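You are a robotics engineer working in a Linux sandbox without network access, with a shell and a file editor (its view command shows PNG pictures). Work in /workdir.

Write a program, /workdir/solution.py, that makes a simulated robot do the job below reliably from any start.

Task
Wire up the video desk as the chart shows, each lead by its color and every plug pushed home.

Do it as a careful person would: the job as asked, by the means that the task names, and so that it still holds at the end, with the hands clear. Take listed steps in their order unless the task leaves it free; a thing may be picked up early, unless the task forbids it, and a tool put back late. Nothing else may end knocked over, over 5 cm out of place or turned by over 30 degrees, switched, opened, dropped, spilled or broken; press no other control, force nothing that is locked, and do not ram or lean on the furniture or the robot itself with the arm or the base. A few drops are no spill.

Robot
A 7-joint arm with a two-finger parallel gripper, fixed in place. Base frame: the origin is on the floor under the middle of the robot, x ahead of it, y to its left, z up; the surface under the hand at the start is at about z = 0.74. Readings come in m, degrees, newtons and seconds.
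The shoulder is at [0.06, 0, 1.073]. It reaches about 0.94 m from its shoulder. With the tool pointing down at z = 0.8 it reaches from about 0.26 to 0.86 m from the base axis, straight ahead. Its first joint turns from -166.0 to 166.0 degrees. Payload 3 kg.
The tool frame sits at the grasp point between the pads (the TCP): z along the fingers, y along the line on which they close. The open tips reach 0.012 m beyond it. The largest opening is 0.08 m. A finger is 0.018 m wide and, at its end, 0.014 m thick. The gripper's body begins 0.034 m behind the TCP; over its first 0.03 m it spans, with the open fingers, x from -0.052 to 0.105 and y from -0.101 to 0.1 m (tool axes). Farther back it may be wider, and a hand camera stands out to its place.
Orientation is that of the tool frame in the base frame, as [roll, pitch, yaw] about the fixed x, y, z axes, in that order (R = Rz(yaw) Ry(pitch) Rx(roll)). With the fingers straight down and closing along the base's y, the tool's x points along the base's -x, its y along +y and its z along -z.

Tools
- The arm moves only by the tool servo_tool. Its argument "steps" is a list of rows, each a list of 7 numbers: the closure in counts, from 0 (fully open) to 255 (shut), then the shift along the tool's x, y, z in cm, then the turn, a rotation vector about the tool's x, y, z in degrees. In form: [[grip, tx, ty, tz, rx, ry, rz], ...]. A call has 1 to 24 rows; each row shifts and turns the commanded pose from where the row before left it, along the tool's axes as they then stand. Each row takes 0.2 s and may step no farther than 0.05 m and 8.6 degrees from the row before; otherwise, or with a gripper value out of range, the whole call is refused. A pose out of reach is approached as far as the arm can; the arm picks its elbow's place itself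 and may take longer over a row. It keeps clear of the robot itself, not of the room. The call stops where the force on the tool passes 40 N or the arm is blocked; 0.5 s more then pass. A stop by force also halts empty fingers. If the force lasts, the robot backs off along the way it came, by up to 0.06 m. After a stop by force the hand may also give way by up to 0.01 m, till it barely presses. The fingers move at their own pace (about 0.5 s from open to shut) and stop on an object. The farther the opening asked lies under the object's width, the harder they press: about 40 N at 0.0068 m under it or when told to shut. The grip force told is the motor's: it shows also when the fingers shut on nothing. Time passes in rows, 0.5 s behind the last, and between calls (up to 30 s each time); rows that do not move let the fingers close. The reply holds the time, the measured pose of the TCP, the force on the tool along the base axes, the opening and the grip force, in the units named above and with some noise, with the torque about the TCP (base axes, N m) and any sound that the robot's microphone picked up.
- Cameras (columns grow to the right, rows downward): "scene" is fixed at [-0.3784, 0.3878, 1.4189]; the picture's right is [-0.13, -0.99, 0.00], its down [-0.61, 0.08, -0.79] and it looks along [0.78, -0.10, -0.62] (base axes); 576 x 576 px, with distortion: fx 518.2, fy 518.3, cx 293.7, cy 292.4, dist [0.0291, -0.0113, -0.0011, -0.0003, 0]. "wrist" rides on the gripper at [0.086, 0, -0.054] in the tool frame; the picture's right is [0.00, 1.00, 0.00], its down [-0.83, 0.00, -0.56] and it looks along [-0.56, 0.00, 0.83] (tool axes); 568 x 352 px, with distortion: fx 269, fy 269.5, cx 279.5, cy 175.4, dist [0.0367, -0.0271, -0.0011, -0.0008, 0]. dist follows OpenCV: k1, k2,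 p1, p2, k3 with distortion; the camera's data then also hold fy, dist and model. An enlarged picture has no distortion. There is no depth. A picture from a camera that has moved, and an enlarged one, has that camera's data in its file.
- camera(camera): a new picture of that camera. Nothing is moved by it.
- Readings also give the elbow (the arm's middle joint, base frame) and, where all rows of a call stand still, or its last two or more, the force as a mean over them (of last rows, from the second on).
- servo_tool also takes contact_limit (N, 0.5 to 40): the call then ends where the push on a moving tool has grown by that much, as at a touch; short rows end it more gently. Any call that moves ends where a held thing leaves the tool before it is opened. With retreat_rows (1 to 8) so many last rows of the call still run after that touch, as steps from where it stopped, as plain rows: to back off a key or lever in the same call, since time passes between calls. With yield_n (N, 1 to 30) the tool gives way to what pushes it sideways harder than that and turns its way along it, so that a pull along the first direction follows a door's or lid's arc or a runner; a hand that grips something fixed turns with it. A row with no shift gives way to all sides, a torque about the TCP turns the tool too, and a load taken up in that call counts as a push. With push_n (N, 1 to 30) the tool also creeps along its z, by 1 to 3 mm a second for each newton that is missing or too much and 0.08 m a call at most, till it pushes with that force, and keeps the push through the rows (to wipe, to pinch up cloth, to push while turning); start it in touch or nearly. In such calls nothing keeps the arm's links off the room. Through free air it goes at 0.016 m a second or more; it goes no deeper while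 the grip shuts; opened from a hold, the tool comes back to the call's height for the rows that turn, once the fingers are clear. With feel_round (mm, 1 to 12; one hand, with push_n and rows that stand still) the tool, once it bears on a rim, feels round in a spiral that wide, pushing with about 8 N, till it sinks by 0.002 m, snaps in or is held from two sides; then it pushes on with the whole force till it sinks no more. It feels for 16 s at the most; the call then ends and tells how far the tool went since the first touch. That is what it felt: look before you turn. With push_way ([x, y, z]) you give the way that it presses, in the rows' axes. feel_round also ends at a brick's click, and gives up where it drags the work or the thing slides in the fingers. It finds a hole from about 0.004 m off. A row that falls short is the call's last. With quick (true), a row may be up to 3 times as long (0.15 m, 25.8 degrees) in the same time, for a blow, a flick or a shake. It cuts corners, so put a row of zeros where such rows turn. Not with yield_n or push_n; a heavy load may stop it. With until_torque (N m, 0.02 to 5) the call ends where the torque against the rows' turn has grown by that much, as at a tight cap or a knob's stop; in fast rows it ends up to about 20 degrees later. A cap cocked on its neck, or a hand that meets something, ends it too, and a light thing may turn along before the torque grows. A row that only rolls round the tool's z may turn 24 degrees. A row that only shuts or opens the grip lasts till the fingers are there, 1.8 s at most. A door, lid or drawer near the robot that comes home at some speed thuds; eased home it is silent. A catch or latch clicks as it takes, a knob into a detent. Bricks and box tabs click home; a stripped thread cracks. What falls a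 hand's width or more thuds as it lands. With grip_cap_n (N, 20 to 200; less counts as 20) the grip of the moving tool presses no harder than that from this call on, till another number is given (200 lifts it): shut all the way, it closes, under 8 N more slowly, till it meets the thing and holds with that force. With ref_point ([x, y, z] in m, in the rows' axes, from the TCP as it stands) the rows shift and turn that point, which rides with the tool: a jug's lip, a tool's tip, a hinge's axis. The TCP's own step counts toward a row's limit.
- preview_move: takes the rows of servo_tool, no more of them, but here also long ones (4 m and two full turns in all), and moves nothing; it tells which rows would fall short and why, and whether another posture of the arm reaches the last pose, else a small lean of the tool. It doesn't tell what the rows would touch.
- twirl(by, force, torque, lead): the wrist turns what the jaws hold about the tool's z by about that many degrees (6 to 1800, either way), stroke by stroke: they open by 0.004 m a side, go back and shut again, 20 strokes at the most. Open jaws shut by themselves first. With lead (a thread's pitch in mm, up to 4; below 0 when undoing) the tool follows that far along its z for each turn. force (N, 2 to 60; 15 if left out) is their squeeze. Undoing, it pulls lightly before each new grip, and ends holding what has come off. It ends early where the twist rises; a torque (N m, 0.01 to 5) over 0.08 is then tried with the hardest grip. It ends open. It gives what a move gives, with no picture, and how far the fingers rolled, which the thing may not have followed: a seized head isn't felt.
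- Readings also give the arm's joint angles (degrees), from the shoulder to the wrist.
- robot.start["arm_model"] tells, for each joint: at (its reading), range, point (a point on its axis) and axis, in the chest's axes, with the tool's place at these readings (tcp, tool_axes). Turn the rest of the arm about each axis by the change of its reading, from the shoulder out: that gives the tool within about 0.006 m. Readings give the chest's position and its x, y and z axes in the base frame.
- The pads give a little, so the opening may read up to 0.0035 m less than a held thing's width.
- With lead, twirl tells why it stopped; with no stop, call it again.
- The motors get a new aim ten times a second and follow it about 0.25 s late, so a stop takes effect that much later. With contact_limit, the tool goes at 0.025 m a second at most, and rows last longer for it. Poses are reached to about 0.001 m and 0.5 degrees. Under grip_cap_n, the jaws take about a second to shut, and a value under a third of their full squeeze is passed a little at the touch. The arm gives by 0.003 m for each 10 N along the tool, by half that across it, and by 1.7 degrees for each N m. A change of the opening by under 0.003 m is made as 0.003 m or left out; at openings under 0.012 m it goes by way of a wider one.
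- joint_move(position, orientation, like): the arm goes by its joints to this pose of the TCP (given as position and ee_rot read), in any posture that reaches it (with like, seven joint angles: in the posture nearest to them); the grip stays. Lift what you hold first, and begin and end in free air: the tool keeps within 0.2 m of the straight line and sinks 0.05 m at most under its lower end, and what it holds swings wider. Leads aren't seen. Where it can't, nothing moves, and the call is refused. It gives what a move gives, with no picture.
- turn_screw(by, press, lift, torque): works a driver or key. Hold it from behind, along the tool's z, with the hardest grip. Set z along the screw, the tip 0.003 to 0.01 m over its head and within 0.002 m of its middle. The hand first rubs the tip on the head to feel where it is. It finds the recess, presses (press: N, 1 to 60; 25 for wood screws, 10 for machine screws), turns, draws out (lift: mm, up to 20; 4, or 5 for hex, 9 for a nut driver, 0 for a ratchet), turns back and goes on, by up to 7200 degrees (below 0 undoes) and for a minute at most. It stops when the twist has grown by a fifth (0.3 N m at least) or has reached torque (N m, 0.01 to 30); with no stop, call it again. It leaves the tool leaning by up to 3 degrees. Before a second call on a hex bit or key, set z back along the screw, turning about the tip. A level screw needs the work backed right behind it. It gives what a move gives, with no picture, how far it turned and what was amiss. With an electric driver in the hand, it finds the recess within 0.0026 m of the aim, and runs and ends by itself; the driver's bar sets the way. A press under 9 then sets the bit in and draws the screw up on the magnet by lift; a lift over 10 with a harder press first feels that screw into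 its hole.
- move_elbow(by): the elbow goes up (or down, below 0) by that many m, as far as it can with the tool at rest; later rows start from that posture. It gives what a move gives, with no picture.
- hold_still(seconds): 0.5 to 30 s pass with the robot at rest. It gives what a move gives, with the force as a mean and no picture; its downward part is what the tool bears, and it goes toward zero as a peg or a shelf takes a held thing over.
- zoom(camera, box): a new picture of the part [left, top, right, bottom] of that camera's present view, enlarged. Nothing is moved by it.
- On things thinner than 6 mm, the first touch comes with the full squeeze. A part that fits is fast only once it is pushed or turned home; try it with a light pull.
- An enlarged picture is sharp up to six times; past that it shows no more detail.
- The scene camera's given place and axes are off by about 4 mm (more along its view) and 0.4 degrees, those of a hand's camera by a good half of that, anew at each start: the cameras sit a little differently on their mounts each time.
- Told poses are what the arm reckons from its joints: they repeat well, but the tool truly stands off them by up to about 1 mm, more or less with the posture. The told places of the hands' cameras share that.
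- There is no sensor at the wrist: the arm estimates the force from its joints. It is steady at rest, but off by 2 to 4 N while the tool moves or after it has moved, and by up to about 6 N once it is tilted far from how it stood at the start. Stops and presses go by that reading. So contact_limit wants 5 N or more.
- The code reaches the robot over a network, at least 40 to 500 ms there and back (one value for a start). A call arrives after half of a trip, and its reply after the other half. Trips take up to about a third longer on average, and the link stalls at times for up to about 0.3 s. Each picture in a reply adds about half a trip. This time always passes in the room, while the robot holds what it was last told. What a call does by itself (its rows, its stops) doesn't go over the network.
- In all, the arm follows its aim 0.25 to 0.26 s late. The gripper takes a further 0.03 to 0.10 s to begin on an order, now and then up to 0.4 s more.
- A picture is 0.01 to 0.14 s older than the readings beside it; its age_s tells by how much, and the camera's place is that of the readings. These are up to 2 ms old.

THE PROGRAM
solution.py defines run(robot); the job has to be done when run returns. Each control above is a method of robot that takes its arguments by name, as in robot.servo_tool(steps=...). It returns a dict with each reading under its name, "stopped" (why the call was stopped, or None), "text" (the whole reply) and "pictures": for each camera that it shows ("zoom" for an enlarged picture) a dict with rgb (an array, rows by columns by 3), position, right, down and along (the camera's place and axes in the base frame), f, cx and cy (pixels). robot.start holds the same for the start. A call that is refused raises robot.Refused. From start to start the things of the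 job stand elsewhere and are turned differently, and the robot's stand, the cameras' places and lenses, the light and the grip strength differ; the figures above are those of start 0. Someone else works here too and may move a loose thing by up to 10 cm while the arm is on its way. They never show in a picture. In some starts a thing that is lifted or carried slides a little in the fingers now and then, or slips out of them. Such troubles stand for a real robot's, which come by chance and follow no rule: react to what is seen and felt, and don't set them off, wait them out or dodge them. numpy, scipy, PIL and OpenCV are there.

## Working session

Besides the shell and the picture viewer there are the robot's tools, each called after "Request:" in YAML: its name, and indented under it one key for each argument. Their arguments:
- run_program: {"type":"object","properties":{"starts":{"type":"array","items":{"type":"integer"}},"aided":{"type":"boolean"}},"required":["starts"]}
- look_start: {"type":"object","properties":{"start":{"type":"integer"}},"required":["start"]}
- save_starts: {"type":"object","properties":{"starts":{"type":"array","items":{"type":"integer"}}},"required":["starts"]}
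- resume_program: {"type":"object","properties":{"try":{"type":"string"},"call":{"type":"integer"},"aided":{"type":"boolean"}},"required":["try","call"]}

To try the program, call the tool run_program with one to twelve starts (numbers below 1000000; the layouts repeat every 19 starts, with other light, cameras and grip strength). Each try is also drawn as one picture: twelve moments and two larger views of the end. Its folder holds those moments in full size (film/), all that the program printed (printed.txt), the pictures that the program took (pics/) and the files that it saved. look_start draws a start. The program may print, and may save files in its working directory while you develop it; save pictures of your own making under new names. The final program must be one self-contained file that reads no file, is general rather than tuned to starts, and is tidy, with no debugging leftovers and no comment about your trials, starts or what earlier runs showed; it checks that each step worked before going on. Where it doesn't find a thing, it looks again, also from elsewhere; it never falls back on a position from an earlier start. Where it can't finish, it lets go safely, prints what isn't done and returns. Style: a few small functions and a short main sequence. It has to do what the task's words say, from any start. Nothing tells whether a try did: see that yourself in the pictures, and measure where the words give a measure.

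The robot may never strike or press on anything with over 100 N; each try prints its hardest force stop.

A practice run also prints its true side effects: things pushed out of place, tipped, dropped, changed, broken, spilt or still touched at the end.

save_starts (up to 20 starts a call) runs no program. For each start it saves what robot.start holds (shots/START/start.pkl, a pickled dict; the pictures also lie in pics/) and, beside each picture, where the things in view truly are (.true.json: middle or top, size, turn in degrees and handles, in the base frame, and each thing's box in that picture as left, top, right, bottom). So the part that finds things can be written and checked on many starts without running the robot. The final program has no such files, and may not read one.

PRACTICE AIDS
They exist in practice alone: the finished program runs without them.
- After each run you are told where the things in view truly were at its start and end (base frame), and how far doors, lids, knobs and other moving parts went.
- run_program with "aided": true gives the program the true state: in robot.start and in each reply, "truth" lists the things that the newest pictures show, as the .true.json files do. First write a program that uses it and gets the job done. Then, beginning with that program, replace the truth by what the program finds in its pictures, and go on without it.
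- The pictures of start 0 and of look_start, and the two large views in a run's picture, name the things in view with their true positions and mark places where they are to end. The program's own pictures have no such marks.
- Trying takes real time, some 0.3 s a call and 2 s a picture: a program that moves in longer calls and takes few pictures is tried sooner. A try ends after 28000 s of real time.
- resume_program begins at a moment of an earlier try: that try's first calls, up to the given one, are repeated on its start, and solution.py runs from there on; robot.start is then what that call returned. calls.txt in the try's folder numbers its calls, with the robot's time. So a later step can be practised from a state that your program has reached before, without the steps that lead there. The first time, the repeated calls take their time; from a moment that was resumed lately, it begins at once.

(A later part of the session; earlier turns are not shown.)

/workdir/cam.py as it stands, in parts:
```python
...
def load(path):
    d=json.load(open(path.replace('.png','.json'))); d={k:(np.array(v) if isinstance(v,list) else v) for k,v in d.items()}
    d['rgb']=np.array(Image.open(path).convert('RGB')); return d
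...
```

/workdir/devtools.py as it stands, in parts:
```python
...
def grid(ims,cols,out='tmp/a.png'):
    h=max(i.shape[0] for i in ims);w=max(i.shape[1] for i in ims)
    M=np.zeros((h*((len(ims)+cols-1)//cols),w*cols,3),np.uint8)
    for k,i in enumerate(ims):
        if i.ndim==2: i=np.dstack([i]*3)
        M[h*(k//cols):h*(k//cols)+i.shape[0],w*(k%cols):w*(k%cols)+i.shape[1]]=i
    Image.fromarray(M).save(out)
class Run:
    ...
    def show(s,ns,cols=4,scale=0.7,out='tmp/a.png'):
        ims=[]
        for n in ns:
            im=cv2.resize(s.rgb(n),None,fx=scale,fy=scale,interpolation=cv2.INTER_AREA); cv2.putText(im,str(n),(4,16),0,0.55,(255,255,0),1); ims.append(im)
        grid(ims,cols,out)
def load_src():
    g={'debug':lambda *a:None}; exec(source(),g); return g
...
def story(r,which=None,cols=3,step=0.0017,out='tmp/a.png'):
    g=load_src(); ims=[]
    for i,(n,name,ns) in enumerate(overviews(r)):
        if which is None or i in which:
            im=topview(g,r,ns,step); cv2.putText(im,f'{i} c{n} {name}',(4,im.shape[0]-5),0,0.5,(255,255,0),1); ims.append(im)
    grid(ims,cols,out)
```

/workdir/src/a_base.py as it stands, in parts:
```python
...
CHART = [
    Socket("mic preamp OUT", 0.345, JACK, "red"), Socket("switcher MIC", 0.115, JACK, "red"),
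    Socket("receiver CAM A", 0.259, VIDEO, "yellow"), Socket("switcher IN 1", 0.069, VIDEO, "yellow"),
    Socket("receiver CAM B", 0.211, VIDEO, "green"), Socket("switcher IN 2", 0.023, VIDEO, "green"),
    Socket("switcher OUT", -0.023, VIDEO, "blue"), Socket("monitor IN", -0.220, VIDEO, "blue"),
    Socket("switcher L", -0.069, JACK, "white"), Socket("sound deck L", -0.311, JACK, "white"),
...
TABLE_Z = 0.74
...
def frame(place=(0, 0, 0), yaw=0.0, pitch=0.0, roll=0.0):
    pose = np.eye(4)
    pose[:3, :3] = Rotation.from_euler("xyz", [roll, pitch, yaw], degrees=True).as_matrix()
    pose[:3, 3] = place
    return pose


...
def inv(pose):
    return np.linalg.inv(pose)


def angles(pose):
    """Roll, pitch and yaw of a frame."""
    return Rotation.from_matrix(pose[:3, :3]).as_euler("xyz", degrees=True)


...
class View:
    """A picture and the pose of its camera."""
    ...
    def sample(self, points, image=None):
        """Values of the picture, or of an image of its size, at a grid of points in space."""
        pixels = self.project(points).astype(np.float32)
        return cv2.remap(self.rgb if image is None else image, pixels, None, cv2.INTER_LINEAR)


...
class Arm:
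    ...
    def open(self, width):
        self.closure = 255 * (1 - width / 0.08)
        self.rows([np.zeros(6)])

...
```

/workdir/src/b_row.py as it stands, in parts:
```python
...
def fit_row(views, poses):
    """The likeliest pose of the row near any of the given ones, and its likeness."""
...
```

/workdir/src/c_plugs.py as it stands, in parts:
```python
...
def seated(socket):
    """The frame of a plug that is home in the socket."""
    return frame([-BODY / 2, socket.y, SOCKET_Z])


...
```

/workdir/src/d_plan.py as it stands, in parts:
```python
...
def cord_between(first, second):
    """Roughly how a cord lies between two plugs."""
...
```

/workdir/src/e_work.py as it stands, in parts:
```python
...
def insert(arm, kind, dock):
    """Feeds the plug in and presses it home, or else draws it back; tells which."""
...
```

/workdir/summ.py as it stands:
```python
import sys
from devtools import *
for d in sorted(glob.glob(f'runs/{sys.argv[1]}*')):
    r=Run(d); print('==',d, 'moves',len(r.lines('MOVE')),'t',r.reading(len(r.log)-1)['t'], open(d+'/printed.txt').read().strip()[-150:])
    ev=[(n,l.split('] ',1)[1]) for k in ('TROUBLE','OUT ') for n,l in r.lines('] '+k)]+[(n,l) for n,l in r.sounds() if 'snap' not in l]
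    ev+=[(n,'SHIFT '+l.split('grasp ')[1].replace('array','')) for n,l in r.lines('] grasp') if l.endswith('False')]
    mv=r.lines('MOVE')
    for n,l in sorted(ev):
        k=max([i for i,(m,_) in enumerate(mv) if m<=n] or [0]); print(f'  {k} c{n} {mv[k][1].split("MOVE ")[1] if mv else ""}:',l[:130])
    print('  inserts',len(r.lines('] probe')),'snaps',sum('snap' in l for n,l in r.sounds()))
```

Request:
run_program:
  starts: [0,5,9,1]

```text
start 0: the program ran to its end; ended at 906 s after 563 calls; force stops 2, the hardest at 43 N; side effects: none; picture: runs/013_start0/film.png
truly, at the start (base frame, m): red lead middle [0.047, 0.44, 0.743]; red jack plug middle [0.106, 0.553, 0.747], turned -43.0 degrees; red jack plug middle [0.154, 0.509, 0.747], turned -43.0 degrees; yellow lead middle [0.169, 0.433, 0.743]; yellow video plug middle [0.266, 0.501, 0.747], turned -71.0 degrees; yellow video plug middle [0.287, 0.439, 0.747], turned -71.0 degrees; green lead middle [0.284, 0.355, 0.743]; green video plug middle [0.378, 0.426, 0.747], turned -69.0 degrees; green video plug middle [0.401, 0.364, 0.747], turned -69.0 degrees; blue lead middle [0.368, 0.274, 0.743]; blue video plug middle [0.467, 0.338, 0.747], turned -73.0 degrees; blue video plug middle [0.486, 0.275, 0.747], turned -73.0 degrees; white lead middle [0.449, 0.076, 0.743]; white jack plug middle [0.531, 0.174, 0.747], turned -55.0 degrees; white jack plug middle [0.569, 0.12, 0.747], turned -55.0 degrees; orange lead middle [0.544, -0.074, 0.742]
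truly, at the end (base frame, m): red lead middle [0.285, 0.476, 0.768]; red jack plug middle [0.257, 0.645, 0.776], turned -45.0 degrees; red jack plug middle [0.419, 0.483, 0.776], turned -45.0 degrees; yellow lead middle [0.323, 0.422, 0.763]; yellow video plug middle [0.31, 0.576, 0.775], turned -41.0 degrees; yellow video plug middle [0.444, 0.443, 0.776], turned -45.0 degrees; green lead middle [0.337, 0.4, 0.76]; green video plug middle [0.344, 0.543, 0.776], turned -43.0 degrees; green video plug middle [0.476, 0.411, 0.776], turned -46.0 degrees; blue lead middle [0.503, 0.237, 0.758]; blue video plug middle [0.51, 0.378, 0.776], turned -45.0 degrees; blue video plug middle [0.649, 0.238, 0.775], turned -45.0 degrees; white lead middle [0.619, 0.066, 0.752]; white jack plug middle [0.539, 0.176, 0.748], turned 16.0 degrees; white jack plug middle [0.721, 0.182, 0.776], turned -45.0 degrees; orange lead middle [0.592, 0.157, 0.762]
Not plugged in: mic preamp OUT, switcher L

start 5: the program ran to its end; ended at 926 s after 524 calls; force stops 0; side effects: none; picture: runs/013_start5/film.png
truly, at the start (base frame, m): red lead middle [0.244, 0.471, 0.743]; red jack plug middle [0.281, 0.593, 0.747], turned -32.0 degrees; red jack plug middle [0.337, 0.559, 0.747], turned -32.0 degrees; yellow lead middle [0.461, 0.383, 0.743]; yellow video plug middle [0.525, 0.482, 0.747], turned -49.0 degrees; yellow video plug middle [0.568, 0.432, 0.747], turned -49.0 degrees; green lead middle [0.424, 0.286, 0.744]; green video plug middle [0.467, 0.396, 0.748], turned -37.0 degrees; green video plug middle [0.519, 0.356, 0.747], turned -38.0 degrees; blue lead middle [0.547, 0.296, 0.743]; blue video plug middle [0.641, 0.372, 0.747], turned -73.0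 degrees; blue video plug middle [0.661, 0.309, 0.747], turned -73.0 degrees; white lead middle [0.687, 0.101, 0.743]; white jack plug middle [0.704, 0.215, 0.747], turned -9.0 degrees; white jack plug middle [0.769, 0.205, 0.747], turned -9.0 degrees; orange lead middle [0.65, -0.012, 0.743]
truly, at the end (base frame, m): red lead middle [0.399, 0.491, 0.755]; red jack plug middle [0.398, 0.645, 0.776], turned -45.0 degrees; red jack plug middle [0.561, 0.483, 0.776], turned -45.0 degrees; yellow lead middle [0.479, 0.382, 0.749]; yellow video plug middle [0.528, 0.481, 0.747], turned -47.0 degrees; yellow video plug middle [0.586, 0.443, 0.776], turned -45.0 degrees; green lead middle [0.476, 0.403, 0.759]; green video plug middle [0.485, 0.543, 0.776], turned -45.0 degrees; green video plug middle [0.618, 0.41, 0.776], turned -45.0 degrees; blue lead middle [0.651, 0.231, 0.757]; blue video plug middle [0.651, 0.378, 0.776], turned -45.0 degrees; blue video plug middle [0.79, 0.239, 0.776], turned -45.0 degrees; white lead middle [0.709, 0.187, 0.758]; white jack plug middle [0.691, 0.353, 0.776], turned -45.0 degrees; white jack plug middle [0.862, 0.182, 0.776], turned -45.0 degrees; orange lead middle [0.728, 0.167, 0.757]
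Not plugged in: receiver CAM A

start 9: the program ran to its end; ended at 789 s after 513 calls; force stops 0; side effects: none; picture: runs/013_start9/film.png
truly, at the start (base frame, m): red lead middle [0.291, 0.267, 0.743]; red jack plug middle [0.419, 0.256, 0.747], turned -110.0 degrees; red jack plug middle [0.396, 0.194, 0.747], turned -110.0 degrees; yellow lead middle [0.38, 0.1, 0.743]; yellow video plug middle [0.498, 0.095, 0.747], turned -109.0 degrees; yellow video plug middle [0.477, 0.033, 0.747], turned -109.0 degrees; green lead middle [0.444, -0.009, 0.743]; green video plug middle [0.566, -0.009, 0.747], turned -112.0 degrees; green video plug middle [0.54, -0.07, 0.747], turned -112.0 degrees; blue lead middle [0.404, -0.183, 0.743]; blue video plug middle [0.521, -0.168, 0.747], turned -99.0 degrees; blue video plug middle [0.511, -0.233, 0.747], turned -99.0 degrees; white lead middle [0.352, -0.376, 0.743]; white jack plug middle [0.462, -0.31, 0.747], turned -74.0 degrees; white jack plug middle [0.481, -0.374, 0.747], turned -74.0 degrees; orange lead middle [0.315, -0.47, 0.743]
truly, at the end (base frame, m): red lead middle [0.477, 0.112, 0.761]; red jack plug middle [0.588, 0.225, 0.776], turned -90.0 degrees; red jack plug middle [0.588, -0.005, 0.776], turned -90.0 degrees; yellow lead middle [0.472, 0.048, 0.756]; yellow video plug middle [0.577, 0.139, 0.775], turned -89.0 degrees; yellow video plug middle [0.577, -0.051, 0.776], turned -90.0 degrees; green lead middle [0.472, -0.011, 0.757]; green video plug middle [0.577, 0.091, 0.776], turned -89.0 degrees; green video plug middle [0.577, -0.097, 0.776], turned -90.0 degrees; blue lead middle [0.474, -0.24, 0.756]; blue video plug middle [0.577, -0.143, 0.776], turned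 -90.0 degrees; blue video plug middle [0.578, -0.34, 0.776], turned -90.0 degrees; white lead middle [0.481, -0.307, 0.758]; white jack plug middle [0.587, -0.189, 0.776], turned -90.0 degrees; white jack plug middle [0.588, -0.431, 0.776], turned -90.0 degrees; orange lead middle [0.481, -0.361, 0.759]
Not plugged in: mic preamp OUT

start 1: the program ran to its end; ended at 1604 s after 876 calls; force stops 24, the hardest at 45 N; side effects: none; picture: runs/013_start1/film.png
truly, at the start (base frame, m): red lead middle [0.446, 0.312, 0.743]; red jack plug middle [0.568, 0.276, 0.747], turned -122.0 degrees; red jack plug middle [0.534, 0.219, 0.747], turned -121.0 degrees; yellow lead middle [0.494, 0.125, 0.743]; yellow video plug middle [0.61, 0.15, 0.747], turned -94.0 degrees; yellow video plug middle [0.605, 0.084, 0.747], turned -94.0 degrees; green lead middle [0.552, -0.134, 0.743]; green video plug middle [0.66, -0.11, 0.747], turned -82.0 degrees; green video plug middle [0.668, -0.176, 0.747], turned -83.0 degrees; blue lead middle [0.455, -0.193, 0.743]; blue video plug middle [0.573, -0.186, 0.747], turned -102.0 degrees; blue video plug middle [0.558, -0.25, 0.747], turned -102.0 degrees; white lead middle [0.502, -0.332, 0.743]; white jack plug middle [0.628, -0.306, 0.747], turned -93.0 degrees; white jack plug middle [0.624, -0.372, 0.747], turned -93.0 degrees; orange lead middle [0.371, -0.381, 0.742]
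truly, at the end (base frame, m): red lead middle [0.577, 0.112, 0.759]; red jack plug middle [0.687, -0.005, 0.776], turned -90.0 degrees; yellow lead middle [0.571, 0.051, 0.756]; yellow video plug middle [0.677, 0.139, 0.775], turned -89.0 degrees; yellow video plug middle [0.676, -0.049, 0.777], turned -95.0 degrees; green lead middle [0.452, -0.064, 0.754]; green video plug middle [0.527, -0.119, 0.747], turned -125.0 degrees; green video plug middle [0.561, -0.1, 0.755], turned -53.0 degrees; blue lead middle [0.573, -0.24, 0.757]; blue video plug middle [0.677, -0.143, 0.776], turned -90.0 degrees; blue video plug middle [0.678, -0.34, 0.776], turned -90.0 degrees; white lead middle [0.584, -0.322, 0.758]; white jack plug middle [0.688, -0.189, 0.776], turned -90.0 degrees; white jack plug middle [0.688, -0.431, 0.776], turned -90.0 degrees; orange lead middle [0.581, -0.351, 0.759]; orange jack plug middle [0.688, -0.235, 0.776], turned -90.0 degrees
Not plugged in: mic preamp OUT, receiver CAM B, switcher IN 2
```

```bash
cd /workdir; python3 summ.py 013; grep -h "seat" runs/013_start9/debug.txt | head -50
```

```text
== runs/013_start0 moves 21 t 905.9 Not plugged in: mic preamp OUT, switcher L
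  8 c256 receiver CAM B: SHIFT 4.29 [-0.014 -0.     0.008] [180.  14. 180.] 0.028 [-0.08 -0.06] 0 False
  8 c260 receiver CAM B: TROUBLE the fingers met something
  9 c277 receiver CAM B: TROUBLE the fingers met something
  12 c339 none: TROUBLE no plug can be taken
  13 c350 switcher L: TROUBLE the plug is no longer there
  14 c361 receiver CAM B: SHIFT 4.32 [-0.014 -0.     0.008] [180.  14. 180.] 0.028 [-0.081 -0.055] -19 False
  14 c368 receiver CAM B: TROUBLE the arm was stopped: stopped in row 3: the force on the tool changed by as much as was ask
  14 c372 receiver CAM B: heard: pop
  15 c405 inspect: OUT switcher IN 1 None
  15 c422 inspect: OUT mic preamp OUT None
  16 c431 receiver CAM B: SHIFT 4.33 [ 0.006 -0.     0.008] [180.  14. 180.] 0.028 [ 0.   -0.04] 0 False
  18 c475 switcher IN 1: SHIFT 4.26 [-0.004  0.001  0.008] [180.  18. 150.] 0.048 [-0.041 -0.076] -60 False
  18 c482 switcher IN 1: TROUBLE the arm was stopped: stopped in row 8: the force on the tool changed by as much as was ask
  20 c527 none: TROUBLE no plug can be taken
  20 c537 none: TROUBLE the arm does not get there
  20 c543 none: TROUBLE the arm does not get there
  20 c549 none: TROUBLE the arm does not get there
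  20 c555 none: TROUBLE the arm does not get there
  20 c561 none: TROUBLE the arm does not get there
  inserts 14 snaps 12
== runs/013_start1 moves 26 t 1603.7 Not plugged in: mic preamp OUT, receiver CAM B, switcher IN 2
  6 c208 receiver CAM B: TROUBLE the arm was stopped: stopped in row 2: the force on the tool changed by as much as was ask
  12 c357 receiver CAM B: heard: pop
  12 c359 receiver CAM B: TROUBLE the arm was stopped: stopped in row 2: the force on the tool changed by as much as was ask
  13 c395 inspect: OUT switcher IN 2 None
  13 c413 inspect: OUT mic preamp OUT None
  14 c475 switcher IN 2: TROUBLE the plug does not go in
  15 c532 switcher IN 2: TROUBLE the plug does not go in
  16 c543 switcher IN 2: SHIFT 3.19 [-0.004  0.     0.008] [-180.   14. -180.] 0.033 [-0.02   0.019] 19 False
  17 c608 switcher IN 2: TROUBLE the plug does not go in
  18 c669 switcher IN 2: TROUBLE the plug does not go in
  19 c680 receiver CAM B: SHIFT 3.12 [-0.004  0.     0.008] [-180.   14. -180.] 0.033 [-0.002 -0.036] -66 False
  20 c705 receiver CAM B: TROUBLE the fingers did not close on the plug alone
  21 c721 receiver CAM B: TROUBLE the fingers did not close on the plug alone
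  22 c732 switcher IN 2: SHIFT 3.13 [-0.004  0.     0.008] [-180.   14. -180.] 0.033 [-0.02  -0.042] 28 False
  23 c796 switcher IN 2: TROUBLE the plug does not go in
  24 c855 switcher IN 2: TROUBLE the plug does not go in
  25 c866 receiver CAM B: SHIFT 3.09 [-0.004  0.     0.008] [-180.   14. -180.] 0.033 [ 0.018 -0.016] -62 False
  inserts 35 snaps 11
== runs/013_start5 moves 26 t 925.8 Not plugged in: receiver CAM A
  9 c274 switcher IN 2: SHIFT 4.29 [-0.051 -0.     0.006] [180.   6. 180.] 0.02 [-0.    -0.034] -7 False
  9 c278 switcher IN 2: TROUBLE the fingers met something
  11 c315 receiver CAM A: SHIFT 4.76 [-0.031 -0.     0.006] [180.   6. 180.] 0.02 [-0.06   0.039] 2 False
  11 c320 receiver CAM A: TROUBLE the fingers met something
  13 c357 receiver CAM A: SHIFT 4.79 [-0.031 -0.     0.006] [180.   6. 180.] 0.02 [-0.06  0.04] 0 False
  13 c362 receiver CAM A: TROUBLE the fingers met something
  14 c371 none: TROUBLE no plug can be taken
  15 c382 receiver CAM A: SHIFT 4.81 [-0.031 -0.     0.006] [180.   6. 180.] 0.02 [-0.08 -0.04] 0 False
  15 c387 receiver CAM A: TROUBLE the fingers met something
  16 c399 receiver CAM A: SHIFT 4.85 [-0.031 -0.     0.006] [180.   6. 180.] 0.02 [-0.08 -0.04] 0 False
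  16 c403 receiver CAM A: TROUBLE the fingers met something
  17 c412 none: TROUBLE no plug can be taken
  18 c423 receiver CAM A: SHIFT 4.83 [-0.031 -0.     0.006] [180.   6. 180.] 0.02 [-0.08  -0.041] 2 False
  18 c427 receiver CAM A: TROUBLE the fingers met something
  19 c438 receiver CAM A: SHIFT 4.92 [-0.031 -0.     0.006] [180.   6. 180.] 0.02 [-0.08 -0.04] 0 False
  19 c442 receiver CAM A: TROUBLE the fingers met something
  20 c451 none: TROUBLE no plug can be taken
  21 c462 receiver CAM A: SHIFT 4.92 [-0.031 -0.     0.006] [180.   6. 180.] 0.02 [-0.08 -0.04] 0 False
  21 c466 receiver CAM A: TROUBLE the fingers met something
  22 c477 receiver CAM A: SHIFT 5.0 [-0.031 -0.     0.006] [180.   6. 180.] 0.02 [-0.08 -0.04] 0 False
  22 c481 receiver CAM A: TROUBLE the fingers met something
  23 c490 none: TROUBLE no plug can be taken
  24 c501 receiver CAM A: SHIFT 4.97 [-0.031 -0.     0.006] [180.   6. 180.] 0.02 [-0.08 -0.04] 0 False
  24 c506 receiver CAM A: TROUBLE the fingers met something
  25 c517 receiver CAM A: SHIFT 4.99 [-0.031 -0.     0.006] [180.   6. 180.] 0.02 [-0.08  -0.041] 2 False
  25 c522 receiver CAM A: TROUBLE the fingers met something
  inserts 11 snaps 11
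== runs/013_start9 moves 26 t 788.9 Not plugged in: mic preamp OUT
  12 c396 inspect: OUT mic preamp OUT None
  13 c403 none: TROUBLE no plug can be taken
  14 c412 none: TROUBLE no plug can be taken
  15 c421 none: TROUBLE no plug can be taken
  16 c430 none: TROUBLE no plug can be taken
  17 c439 none: TROUBLE no plug can be taken
  18 c448 none: TROUBLE no plug can be taken
  19 c457 none: TROUBLE no plug can be taken
  20 c466 none: TROUBLE no plug can be taken
  21 c475 none: TROUBLE no plug can be taken
  22 c484 none: TROUBLE no plug can be taken
  23 c493 none: TROUBLE no plug can be taken
  24 c502 none: TROUBLE no plug can be taken
  25 c511 none: TROUBLE no plug can be taken
  inserts 12 snaps 12
[357 607.6]   seat sound deck R [0.4 0.2 0. ] 0.99
[360 610.2]   seat sound deck L [0.5 0.3 0. ] 1.0
[363 613.0]   seat monitor IN [ 4.8 -0.1  0. ] 0.78
[366 615.6]   seat switcher R [0.8 0.1 0.1] 0.94
[369 618.2]   seat switcher L [-0.3  0.1  0. ] 1.0
[372 620.8]   seat switcher OUT [ 4.  -0.1  0.1] 0.86
[375 623.1]   seat switcher IN 2 [5.  0.3 0. ] 0.85
[378 625.4]   seat switcher IN 1 [1.5 0.5 0.1] 0.81
[381 627.8]   seat switcher MIC [1.2 0.4 0.1] 0.86
[384 630.5]   seat receiver CAM B [ 4.5 -0.2  0. ] 0.8
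[387 632.9]   seat receiver CAM A [ 1.2  0.2 -0. ] 0.81
[390 635.5]   seat mic preamp OUT [4.4 0.3 0. ] 0.45
[392 637.8]   seat mic preamp OUT [ 1.3 -0.   0. ] 0.28
[394 640.6]   seat mic preamp OUT [ 1.6 -0.1  0. ] 0.27
[396 642.6]   seat mic preamp OUT [ 0.9 -0.1 -0. ] 0.17
```

```bash
cd /workdir; python3 -c "
from devtools import *
r=Run('013_start9'); r.show([357,363,372,375,378,381,384,387,390,392,394,396],cols=3,scale=0.9)
"
```

```text
(no output)
```

View /workdir/tmp/a.png

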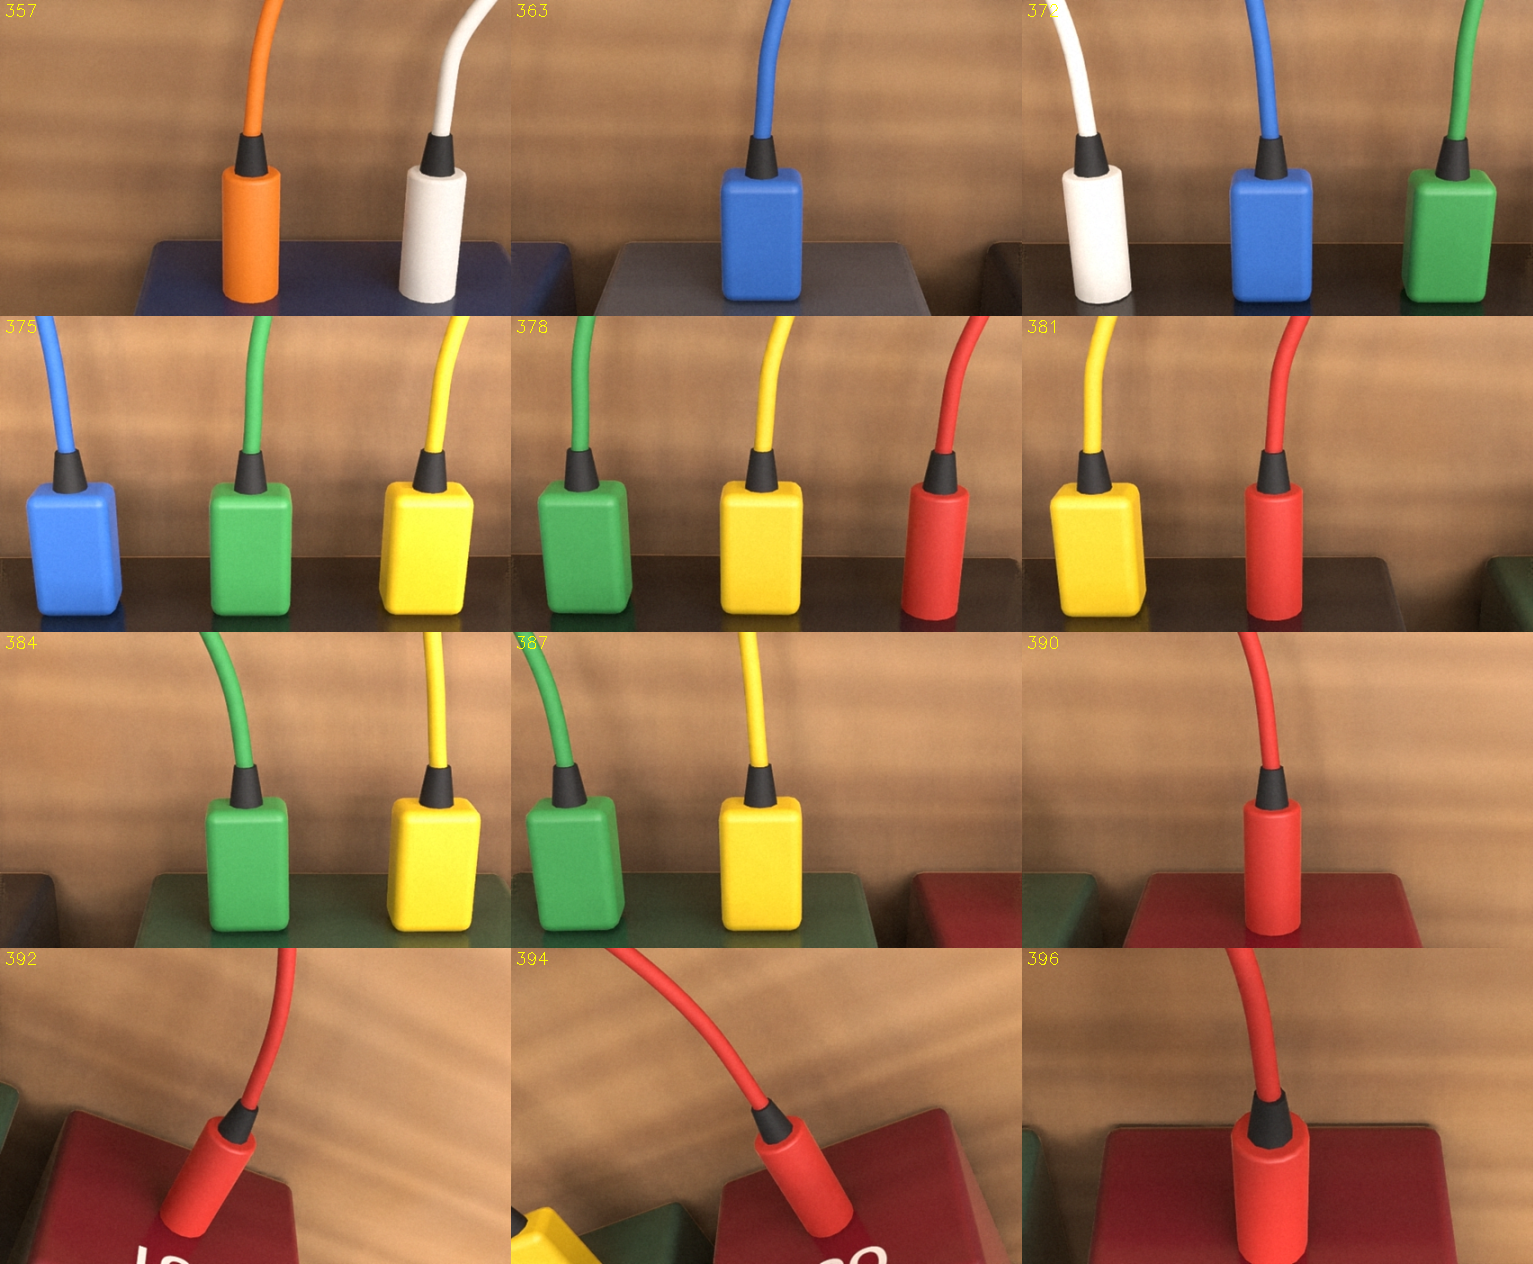

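```bash
cd /workdir; python3 -c "
from devtools import *
r=Run('013_start5'); story(r,[0,3,6,8,9,10,11,12,13],cols=3)
"; grep -n -A12 "MOVE receiver CAM A" runs/013_start5/debug.txt | head -40
```

```text
165:[313 574.0] MOVE receiver CAM A
166-[315 579.7] hover [-0.0306  0.1371  0.0075] [-0.  0. -2.] 0.72
167-[315 579.7] grasp 4.76 [-0.031 -0.     0.006] [180.   6. 180.] 0.02 [-0.06   0.039] 2 False
168-[320 587.6] TROUBLE the fingers met something
169-[329 600.1]   option receiver CAM A [-0.029  0.138] 0 4.95 False 4.69
170-[329 600.1]   option switcher L [-0.093 -0.177] -128 5.03 False 4.41
171-[329 600.1] MOVE switcher L
172-[331 604.7] hover [-0.096  -0.1808  0.0076] [ 0.1 -0.  54.5] 0.95
173-[331 604.7] grasp 0.98 [-0.008  0.     0.008] [-180.   14. -180.] 0.022 [-0.005 -0.007] 0 True
174-[336 614.1] closed 0.0135 [1.2, 0.7, 1.4] [-0.      0.0007 -0.0006]
175-[341 625.4]   share 1.0 1
176-[341 625.4] hold [-1.7 -0.1  1. ] [0.  0.3 0.1] 0.0135
177-[345 634.2] probe [-0.0188  0.0002  0.    ] False 0
--
180:[355 650.3] MOVE receiver CAM A
181-[357 654.3] hover [-0.0309  0.1372  0.0076] [-0.   0.  -1.7] 0.74
182-[357 654.3] grasp 4.79 [-0.031 -0.     0.006] [180.   6. 180.] 0.02 [-0.06  0.04] 0 False
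183-[362 662.4] TROUBLE the fingers met something
184-[371 676.1] MOVE none
185-[371 676.1] TROUBLE no plug can be taken
186-[380 688.5]   option receiver CAM A [-0.029  0.139] 0 5.43 False 5.86
187:[380 688.5] MOVE receiver CAM A
188-[382 693.1] hover [-0.0308  0.1371  0.0076] [-0.   0.  -1.9] 0.79
189-[382 693.1] grasp 4.81 [-0.031 -0.     0.006] [180.   6. 180.] 0.02 [-0.08 -0.04] 0 False
190-[387 701.1] TROUBLE the fingers met something
191-[396 714.2]   option receiver CAM A [-0.029  0.138] 0 5.36 False 6.5
192:[396 714.2] MOVE receiver CAM A
193-[399 721.9] hover [-0.0307  0.1369  0.0076] [-0.   0.  -1.7] 0.71
194-[399 721.9] grasp 4.85 [-0.031 -0.     0.006] [180.   6. 180.] 0.02 [-0.08 -0.04] 0 False
195-[403 729.0] TROUBLE the fingers met something
196-[412 743.9] MOVE none
197-[412 743.9] TROUBLE no plug can be taken
198-[421 756.2]   option receiver CAM A [-0.029  0.139] 0 5.39 False 7.23
199:[421 756.2] MOVE receiver CAM A
200-[423 761.0] hover [-0.0307  0.137   0.0076] [-0.   0.  -2.2] 0.74
201-[423 761.0] grasp 4.83 [-0.031 -0.     0.006] [180.   6. 180.] 0.02 [-0.08  -0.041] 2 False
202-[427 768.1] TROUBLE the fingers met something
203-[436 780.9]   option receiver CAM A [-0.029  0.138] 0 5.25 False 7.79
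204:[436 780.9] MOVE receiver CAM A
205-[438 786.5] hover [-0.0306  0.1371  0.0076] [-0.   0.  -1.9] 0.76
```

View /workdir/tmp/a.png

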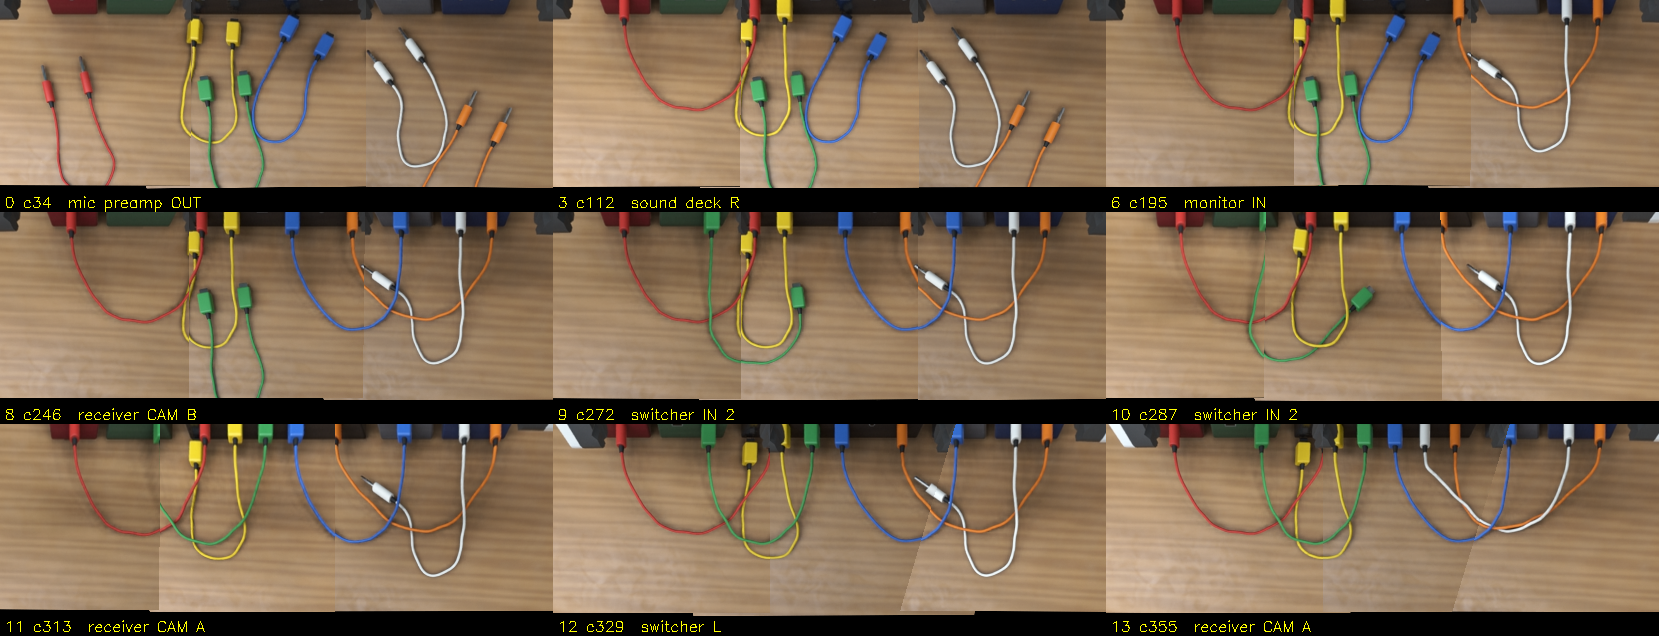

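```bash
cd /workdir; python3 -c "
from devtools import *
r=Run('013_start0'); story(r,[0,2,4,6,7,8,9,10,12,14,16,17,18,19,20],cols=3)
r=Run('013_start1'); story(r,[0,2,4,6,7,8,9,10,11,12,14,15,16,17,19],cols=3,out='tmp/b.png')
"; grep -B13 -m1 "MOVE" runs/013_start5/debug.txt
```

```text
[27 33.7] desk 0.6501543547406912 0.4010676698049404 0.7400195306390135 44.50953921271649 0.0003905375590942328 -0.0017132401236822244 0.004727917911720792 -0.10221980729316903 -0.13191533317621626 -0.20181500719755524 8.174722195604382e-06 -0.087494912819356 -0.5432922408547431 -0.00041993651362286845 -0.16220310951330527 0.1730817281120885 -0.027756759859544133
[34 47.9]   option mic preamp OUT [-0.135  0.388] 16 0.0 True 0.94
[34 47.9]   option switcher MIC [-0.12   0.324] 16 0.0 True 2.6
[34 47.9]   option receiver CAM A [-0.035  0.076] 0 2.25 True 5.93
[34 47.9]   option switcher IN 1 [-0.039  0.066] -24 4.58 False 4.82
[34 47.9]   option receiver CAM B [-0.133  0.121] 8 0.58 True 1.65
[34 47.9]   option switcher IN 2 [-0.124  0.055] 8 5.68 False 6.52
[34 47.9]   option switcher OUT [-0.026 -0.021] -24 2.17 True 2.33
[34 47.9]   option monitor IN [-0.057 -0.08 ] -24 0.14 True 4.57
[34 47.9]   option switcher L [-0.102 -0.18 ] 40 0.0 True 3.49
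[34 47.9]   option sound deck L [-0.063 -0.233] 32 0.16 True 3.66
[34 47.9]   option switcher R [-0.177 -0.318] -24 0.38 True 2.65
[34 47.9]   option sound deck R [-0.203 -0.378] -24 0.0 True 1.28
[34 47.9] MOVE mic preamp OUT
```

View /workdir/tmp/a.png

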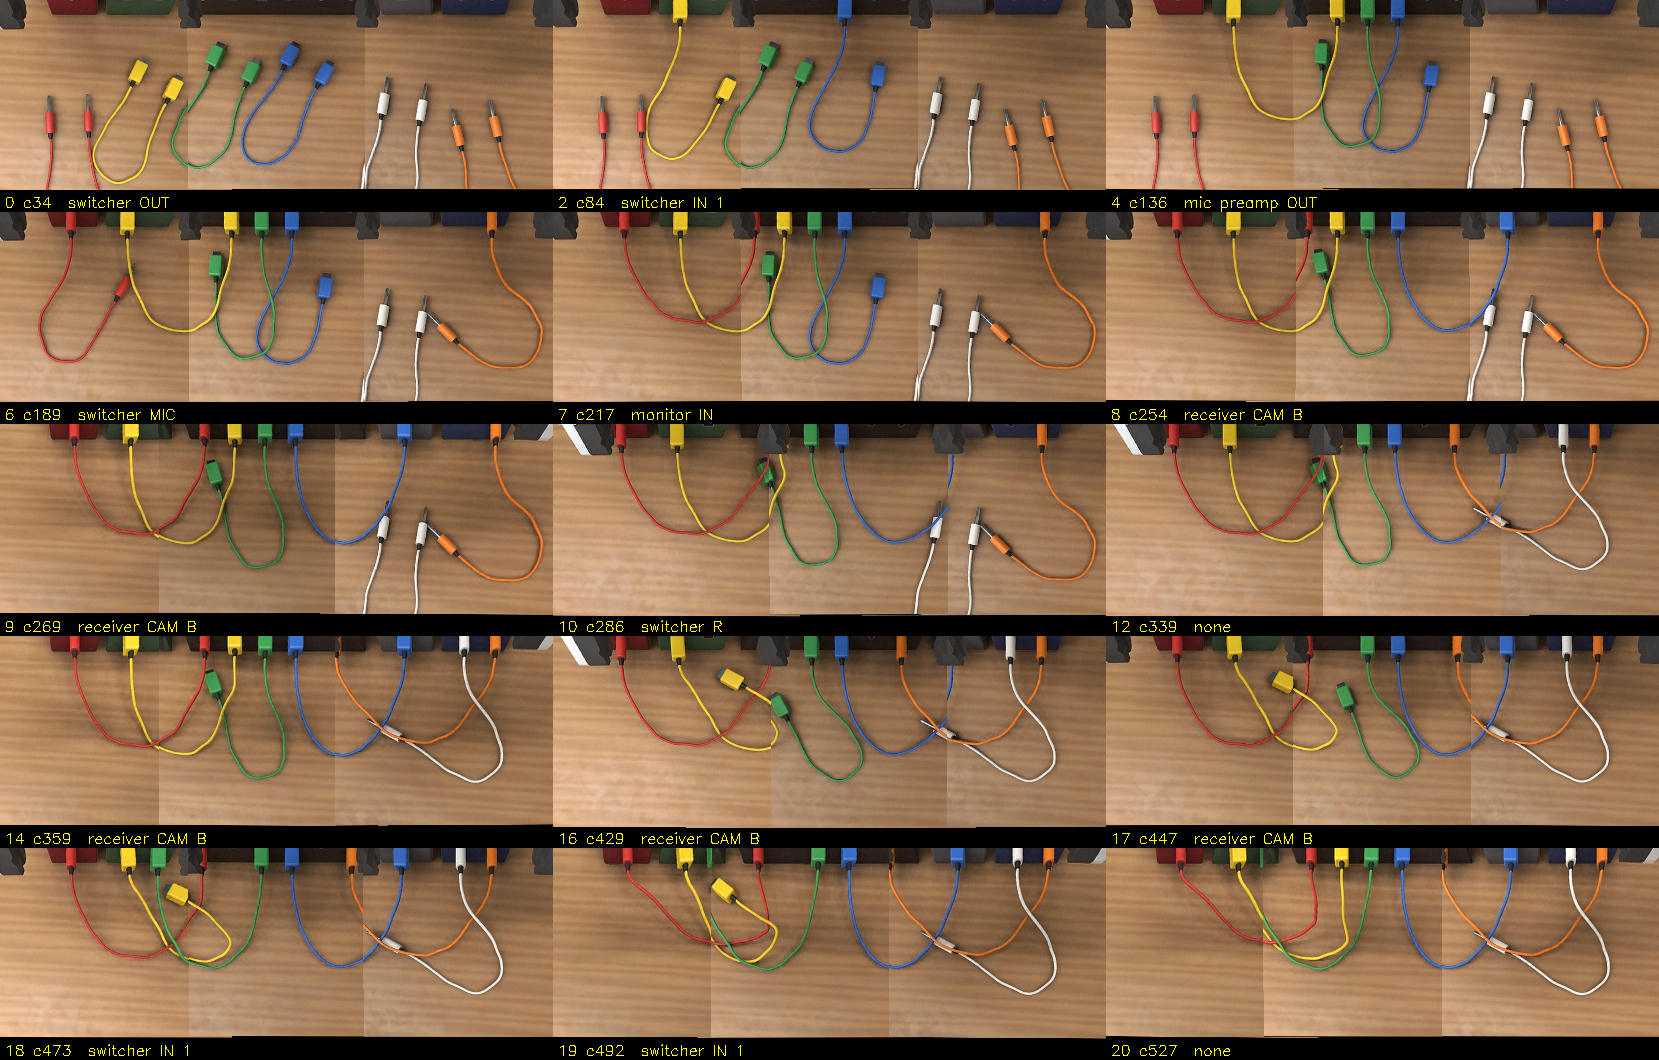

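View /workdir/tmp/b.png

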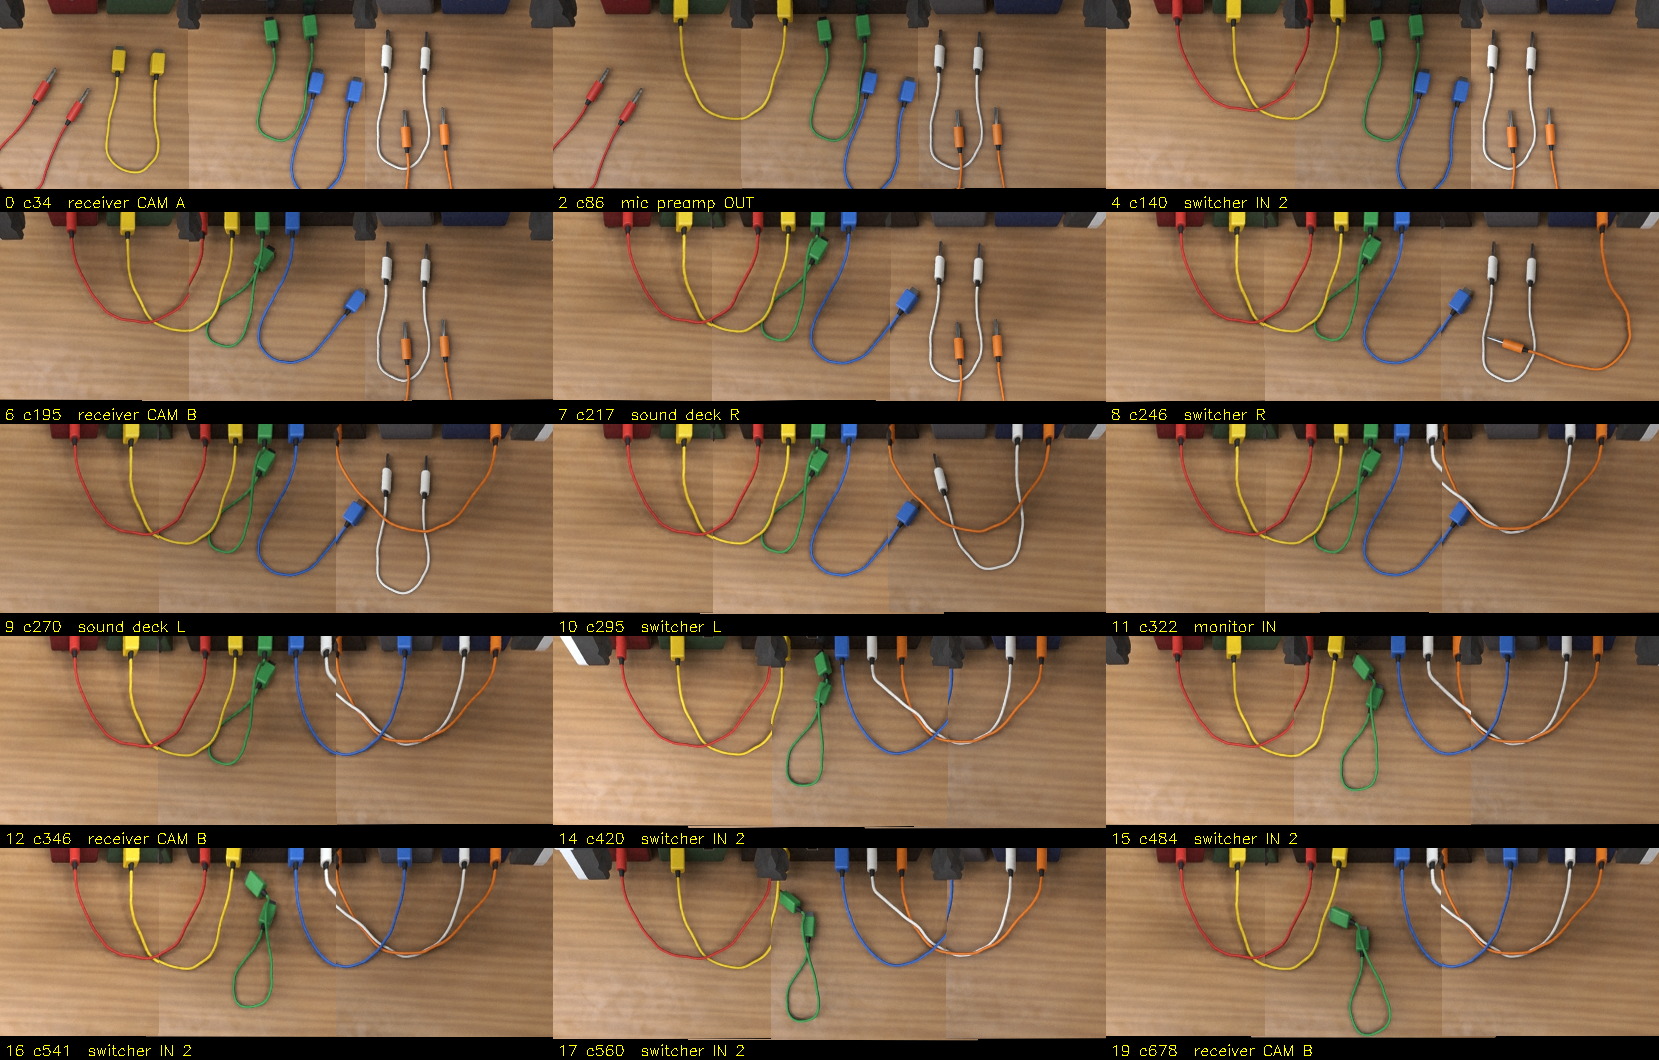

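```bash
cd /workdir; python3 - <<'EOF'
import json
d=json.load(open('shots/3/pics/000_scene.true.json'))
for t in d['things']: print({k:v for k,v in t.items() if k!='box'})
EOF
ls tmp; cat lib.py | head -40
```

```text
{'name': 'red lead', 'centre': [0.074, 0.476, 0.743], 'corners': [[0.017, 0.445, 0.742], [0.067, 0.409, 0.742], [0.151, 0.532, 0.747], [0.096, 0.568, 0.747]], 'top_z': 0.747}
{'name': 'red jack plug', 'centre': [0.116, 0.597, 0.747], 'size': [0.015, 0.015, 0.074], 'yaw': -34.0, 'tilt': 90, 'foot_top_z': [0.74, 0.755]}
{'name': 'red jack plug', 'centre': [0.171, 0.561, 0.747], 'size': [0.015, 0.015, 0.074], 'yaw': -35.0, 'tilt': 90, 'foot_top_z': [0.74, 0.755]}
{'name': 'yellow lead', 'centre': [0.188, 0.463, 0.743], 'corners': [[0.132, 0.422, 0.742], [0.282, 0.452, 0.747], [0.267, 0.516, 0.747], [0.128, 0.484, 0.742]], 'top_z': 0.747}
{'name': 'yellow video plug', 'centre': [0.291, 0.522, 0.747], 'size': [0.021, 0.015, 0.053], 'yaw': -77.0, 'tilt': 90, 'foot_top_z': [0.74, 0.755]}
{'name': 'yellow video plug', 'centre': [0.306, 0.457, 0.747], 'size': [0.021, 0.015, 0.053], 'yaw': -77.0, 'tilt': 90, 'foot_top_z': [0.74, 0.755]}
{'name': 'green lead', 'centre': [0.371, 0.339, 0.743], 'corners': [[0.341, 0.279, 0.742], [0.461, 0.371, 0.747], [0.418, 0.421, 0.747], [0.305, 0.326, 0.742]], 'top_z': 0.747}
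{'name': 'green video plug', 'centre': [0.437, 0.437, 0.747], 'size': [0.021, 0.015, 0.053], 'yaw': -50.0, 'tilt': 90, 'foot_top_z': [0.74, 0.755]}
{'name': 'green video plug', 'centre': [0.48, 0.387, 0.747], 'size': [0.021, 0.015, 0.053], 'yaw': -50.0, 'tilt': 90, 'foot_top_z': [0.74, 0.755]}
{'name': 'blue lead', 'centre': [0.463, 0.184, 0.743], 'corners': [[0.411, 0.138, 0.742], [0.462, 0.118, 0.742], [0.53, 0.251, 0.747], [0.469, 0.279, 0.747]], 'top_z': 0.747}
{'name': 'blue video plug', 'centre': [0.479, 0.301, 0.747], 'size': [0.021, 0.015, 0.053], 'yaw': -24.0, 'tilt': 90, 'foot_top_z': [0.74, 0.755]}
{'name': 'blue video plug', 'centre': [0.54, 0.274, 0.747], 'size': [0.021, 0.015, 0.053], 'yaw': -24.0, 'tilt': 90, 'foot_top_z': [0.74, 0.755]}
{'name': 'white lead', 'centre': [0.542, 0.075, 0.746], 'corners': [[0.481, 0.043, 0.75], [0.545, 0.013, 0.748], [0.614, 0.141, 0.747], [0.552, 0.164, 0.747]], 'top_z': 0.75}
{'name': 'white jack plug', 'centre': [0.564, 0.197, 0.747], 'size': [0.015, 0.015, 0.074], 'yaw': -20.0, 'tilt': 90, 'foot_top_z': [0.74, 0.755]}
{'name': 'white jack plug', 'centre': [0.626, 0.174, 0.747], 'size': [0.015, 0.015, 0.074], 'yaw': -20.0, 'tilt': 90, 'foot_top_z': [0.74, 0.755]}
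{'name': 'orange lead', 'centre': [0.452, -0.016, 0.741], 'corners': [[0.391, -0.035, 0.736], [0.427, -0.081, 0.735], [0.538, 0.024, 0.747], [0.493, 0.07, 0.747]], 'top_z': 0.747}
a.png
b.png
m1.py
m2.py
main1.py
row.py
row2.py
sc0.png
sc1.png
sc2.png
sc3.png
t1.py
t2.py
t3.py
t4.py
t5.py
t6.py
t7.py
top.png
import numpy as np, pickle
from scipy.spatial.transform import Rotation as Rot
def pose(r):
    return np.array(r['position'],float), Rot.from_euler('xyz',r['ee_rot'],degrees=True).as_matrix()
def tool(yaw,tilt=0):
    # fingers down, camera behind, looking along yaw
    return Rot.from_euler('z',yaw,degrees=True).as_matrix()@Rot.from_euler('y',-tilt,degrees=True).as_matrix()@np.diag([-1.,1,-1])
def goto(robot,r,p,R,grip=0,step=0.04,turn=7,**kw):
    p0,R0=pose(r)
    rv=Rot.from_matrix(R0.T@R).as_rotvec()
    n=int(max(1,np.ceil(np.linalg.norm(p-p0)/step),np.ceil(np.degrees(np.linalg.norm(rv))/turn)))
    rows=[]
    for i in range(n):
        Ri=R0@Rot.from_rotvec(rv*i/n).as_matrix()
        rows.append([grip,*(Ri.T@(p-p0)/n*100),*(np.degrees(rv)/n)])
    rows=[[float(x) for x in q] for q in rows]
    for i in range(0,n,24): r=robot.servo_tool(steps=rows[i:i+24],**kw)
    return r
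def show(tag,r): print(tag,r['t'],r['position'],r['ee_rot'],'F',r['contact_force'],'op',r['opening'],r['stopped'],[l for l in r['text'].split('\n') if l.split(':')[0] not in ('t','position','ee_rot','contact_force','torque','opening','grip_force','joint angles','elbow','chest position','chest axes','mean force') and not l.startswith('joints allow')])
def cnt(w): return float(255*(1-w/0.08))
```

```bash
cd /workdir; cat > tmp/lay.py <<'EOF'
import sys; sys.path.insert(0,'.')
from devtools import *
g=load_src(); globals().update({k:v for k,v in g.items() if k not in('grid','debug')})
from itertools import product
lay={}; ims=[]
reach, bearing, skew = np.array(list(product(np.arange(0.45, 0.95, 0.025), np.arange(-150, 150, 2.0), np.arange(-40, 41, 4.0)))).T
anywhere = np.column_stack([reach * np.cos(np.radians(bearing)), reach * np.sin(np.radians(bearing)), bearing + skew])
for s in range(19):
    S=pickle.load(open(f'shots/{s}/start.pkl','rb'))
    v=View(S['pictures']['scene']); v.pose=inv(frame([0,0,TABLE_Z]))@v.told
    pose,_=fit_row([v],anywhere); desk=frame([0,0,TABLE_Z])@pose
    v.pose=inv(desk)@v.told
    d=json.load(open(f'shots/{s}/pics/000_scene.true.json'))
    pl=[]
    for t in d['things']:
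        if 'plug' in t['name']:
            c=t['name'].split()[0]; P=inv(desk)@frame(t['centre'],t['yaw']+90)
            if abs(angles(P)[2])>90: P=P@frame(yaw=180)
            P=P@frame([-0.0105 if 'jack' in t['name'] else 0,0,0]); pl.append((c,P))
    lay[s]=(desk,pl)
    step=0.0022
    y,x=np.meshgrid(np.arange(0.5,-0.5,-step),np.arange(0.02,-0.38,-step)); im=v.sample(np.dstack([x,y,0*x+0.005]))
    for a,b in zip(CHART[::2],CHART[1::2]):
        c=cord_between(seated(a),seated(b)); c=np.vstack([[0,a.y],c,[0,b.y]])
        cv2.polylines(im,[np.column_stack([(0.5-c[:,1])/step,(0.02-c[:,0])/step]).astype(np.int32)],False,(0,0,0),1)
    cv2.putText(im,str(s),(4,im.shape[0]-5),0,0.6,(255,255,0),2); ims.append(im)
    print(s,len(pl),end='; ')
pickle.dump(lay,open('tmp/lay.pkl','wb'))
grid(ims,4)
EOF
python3 tmp/lay.py
```

```text
0 10; 1 10; 2 10; 3 10; 4 10; 5 10; 6 10; 7 10; 8 10; 9 10; 10 10; 11 10; 12 10; 13 10; 14 10; 15 10; 16 10; 17 10; 18 10; 
```

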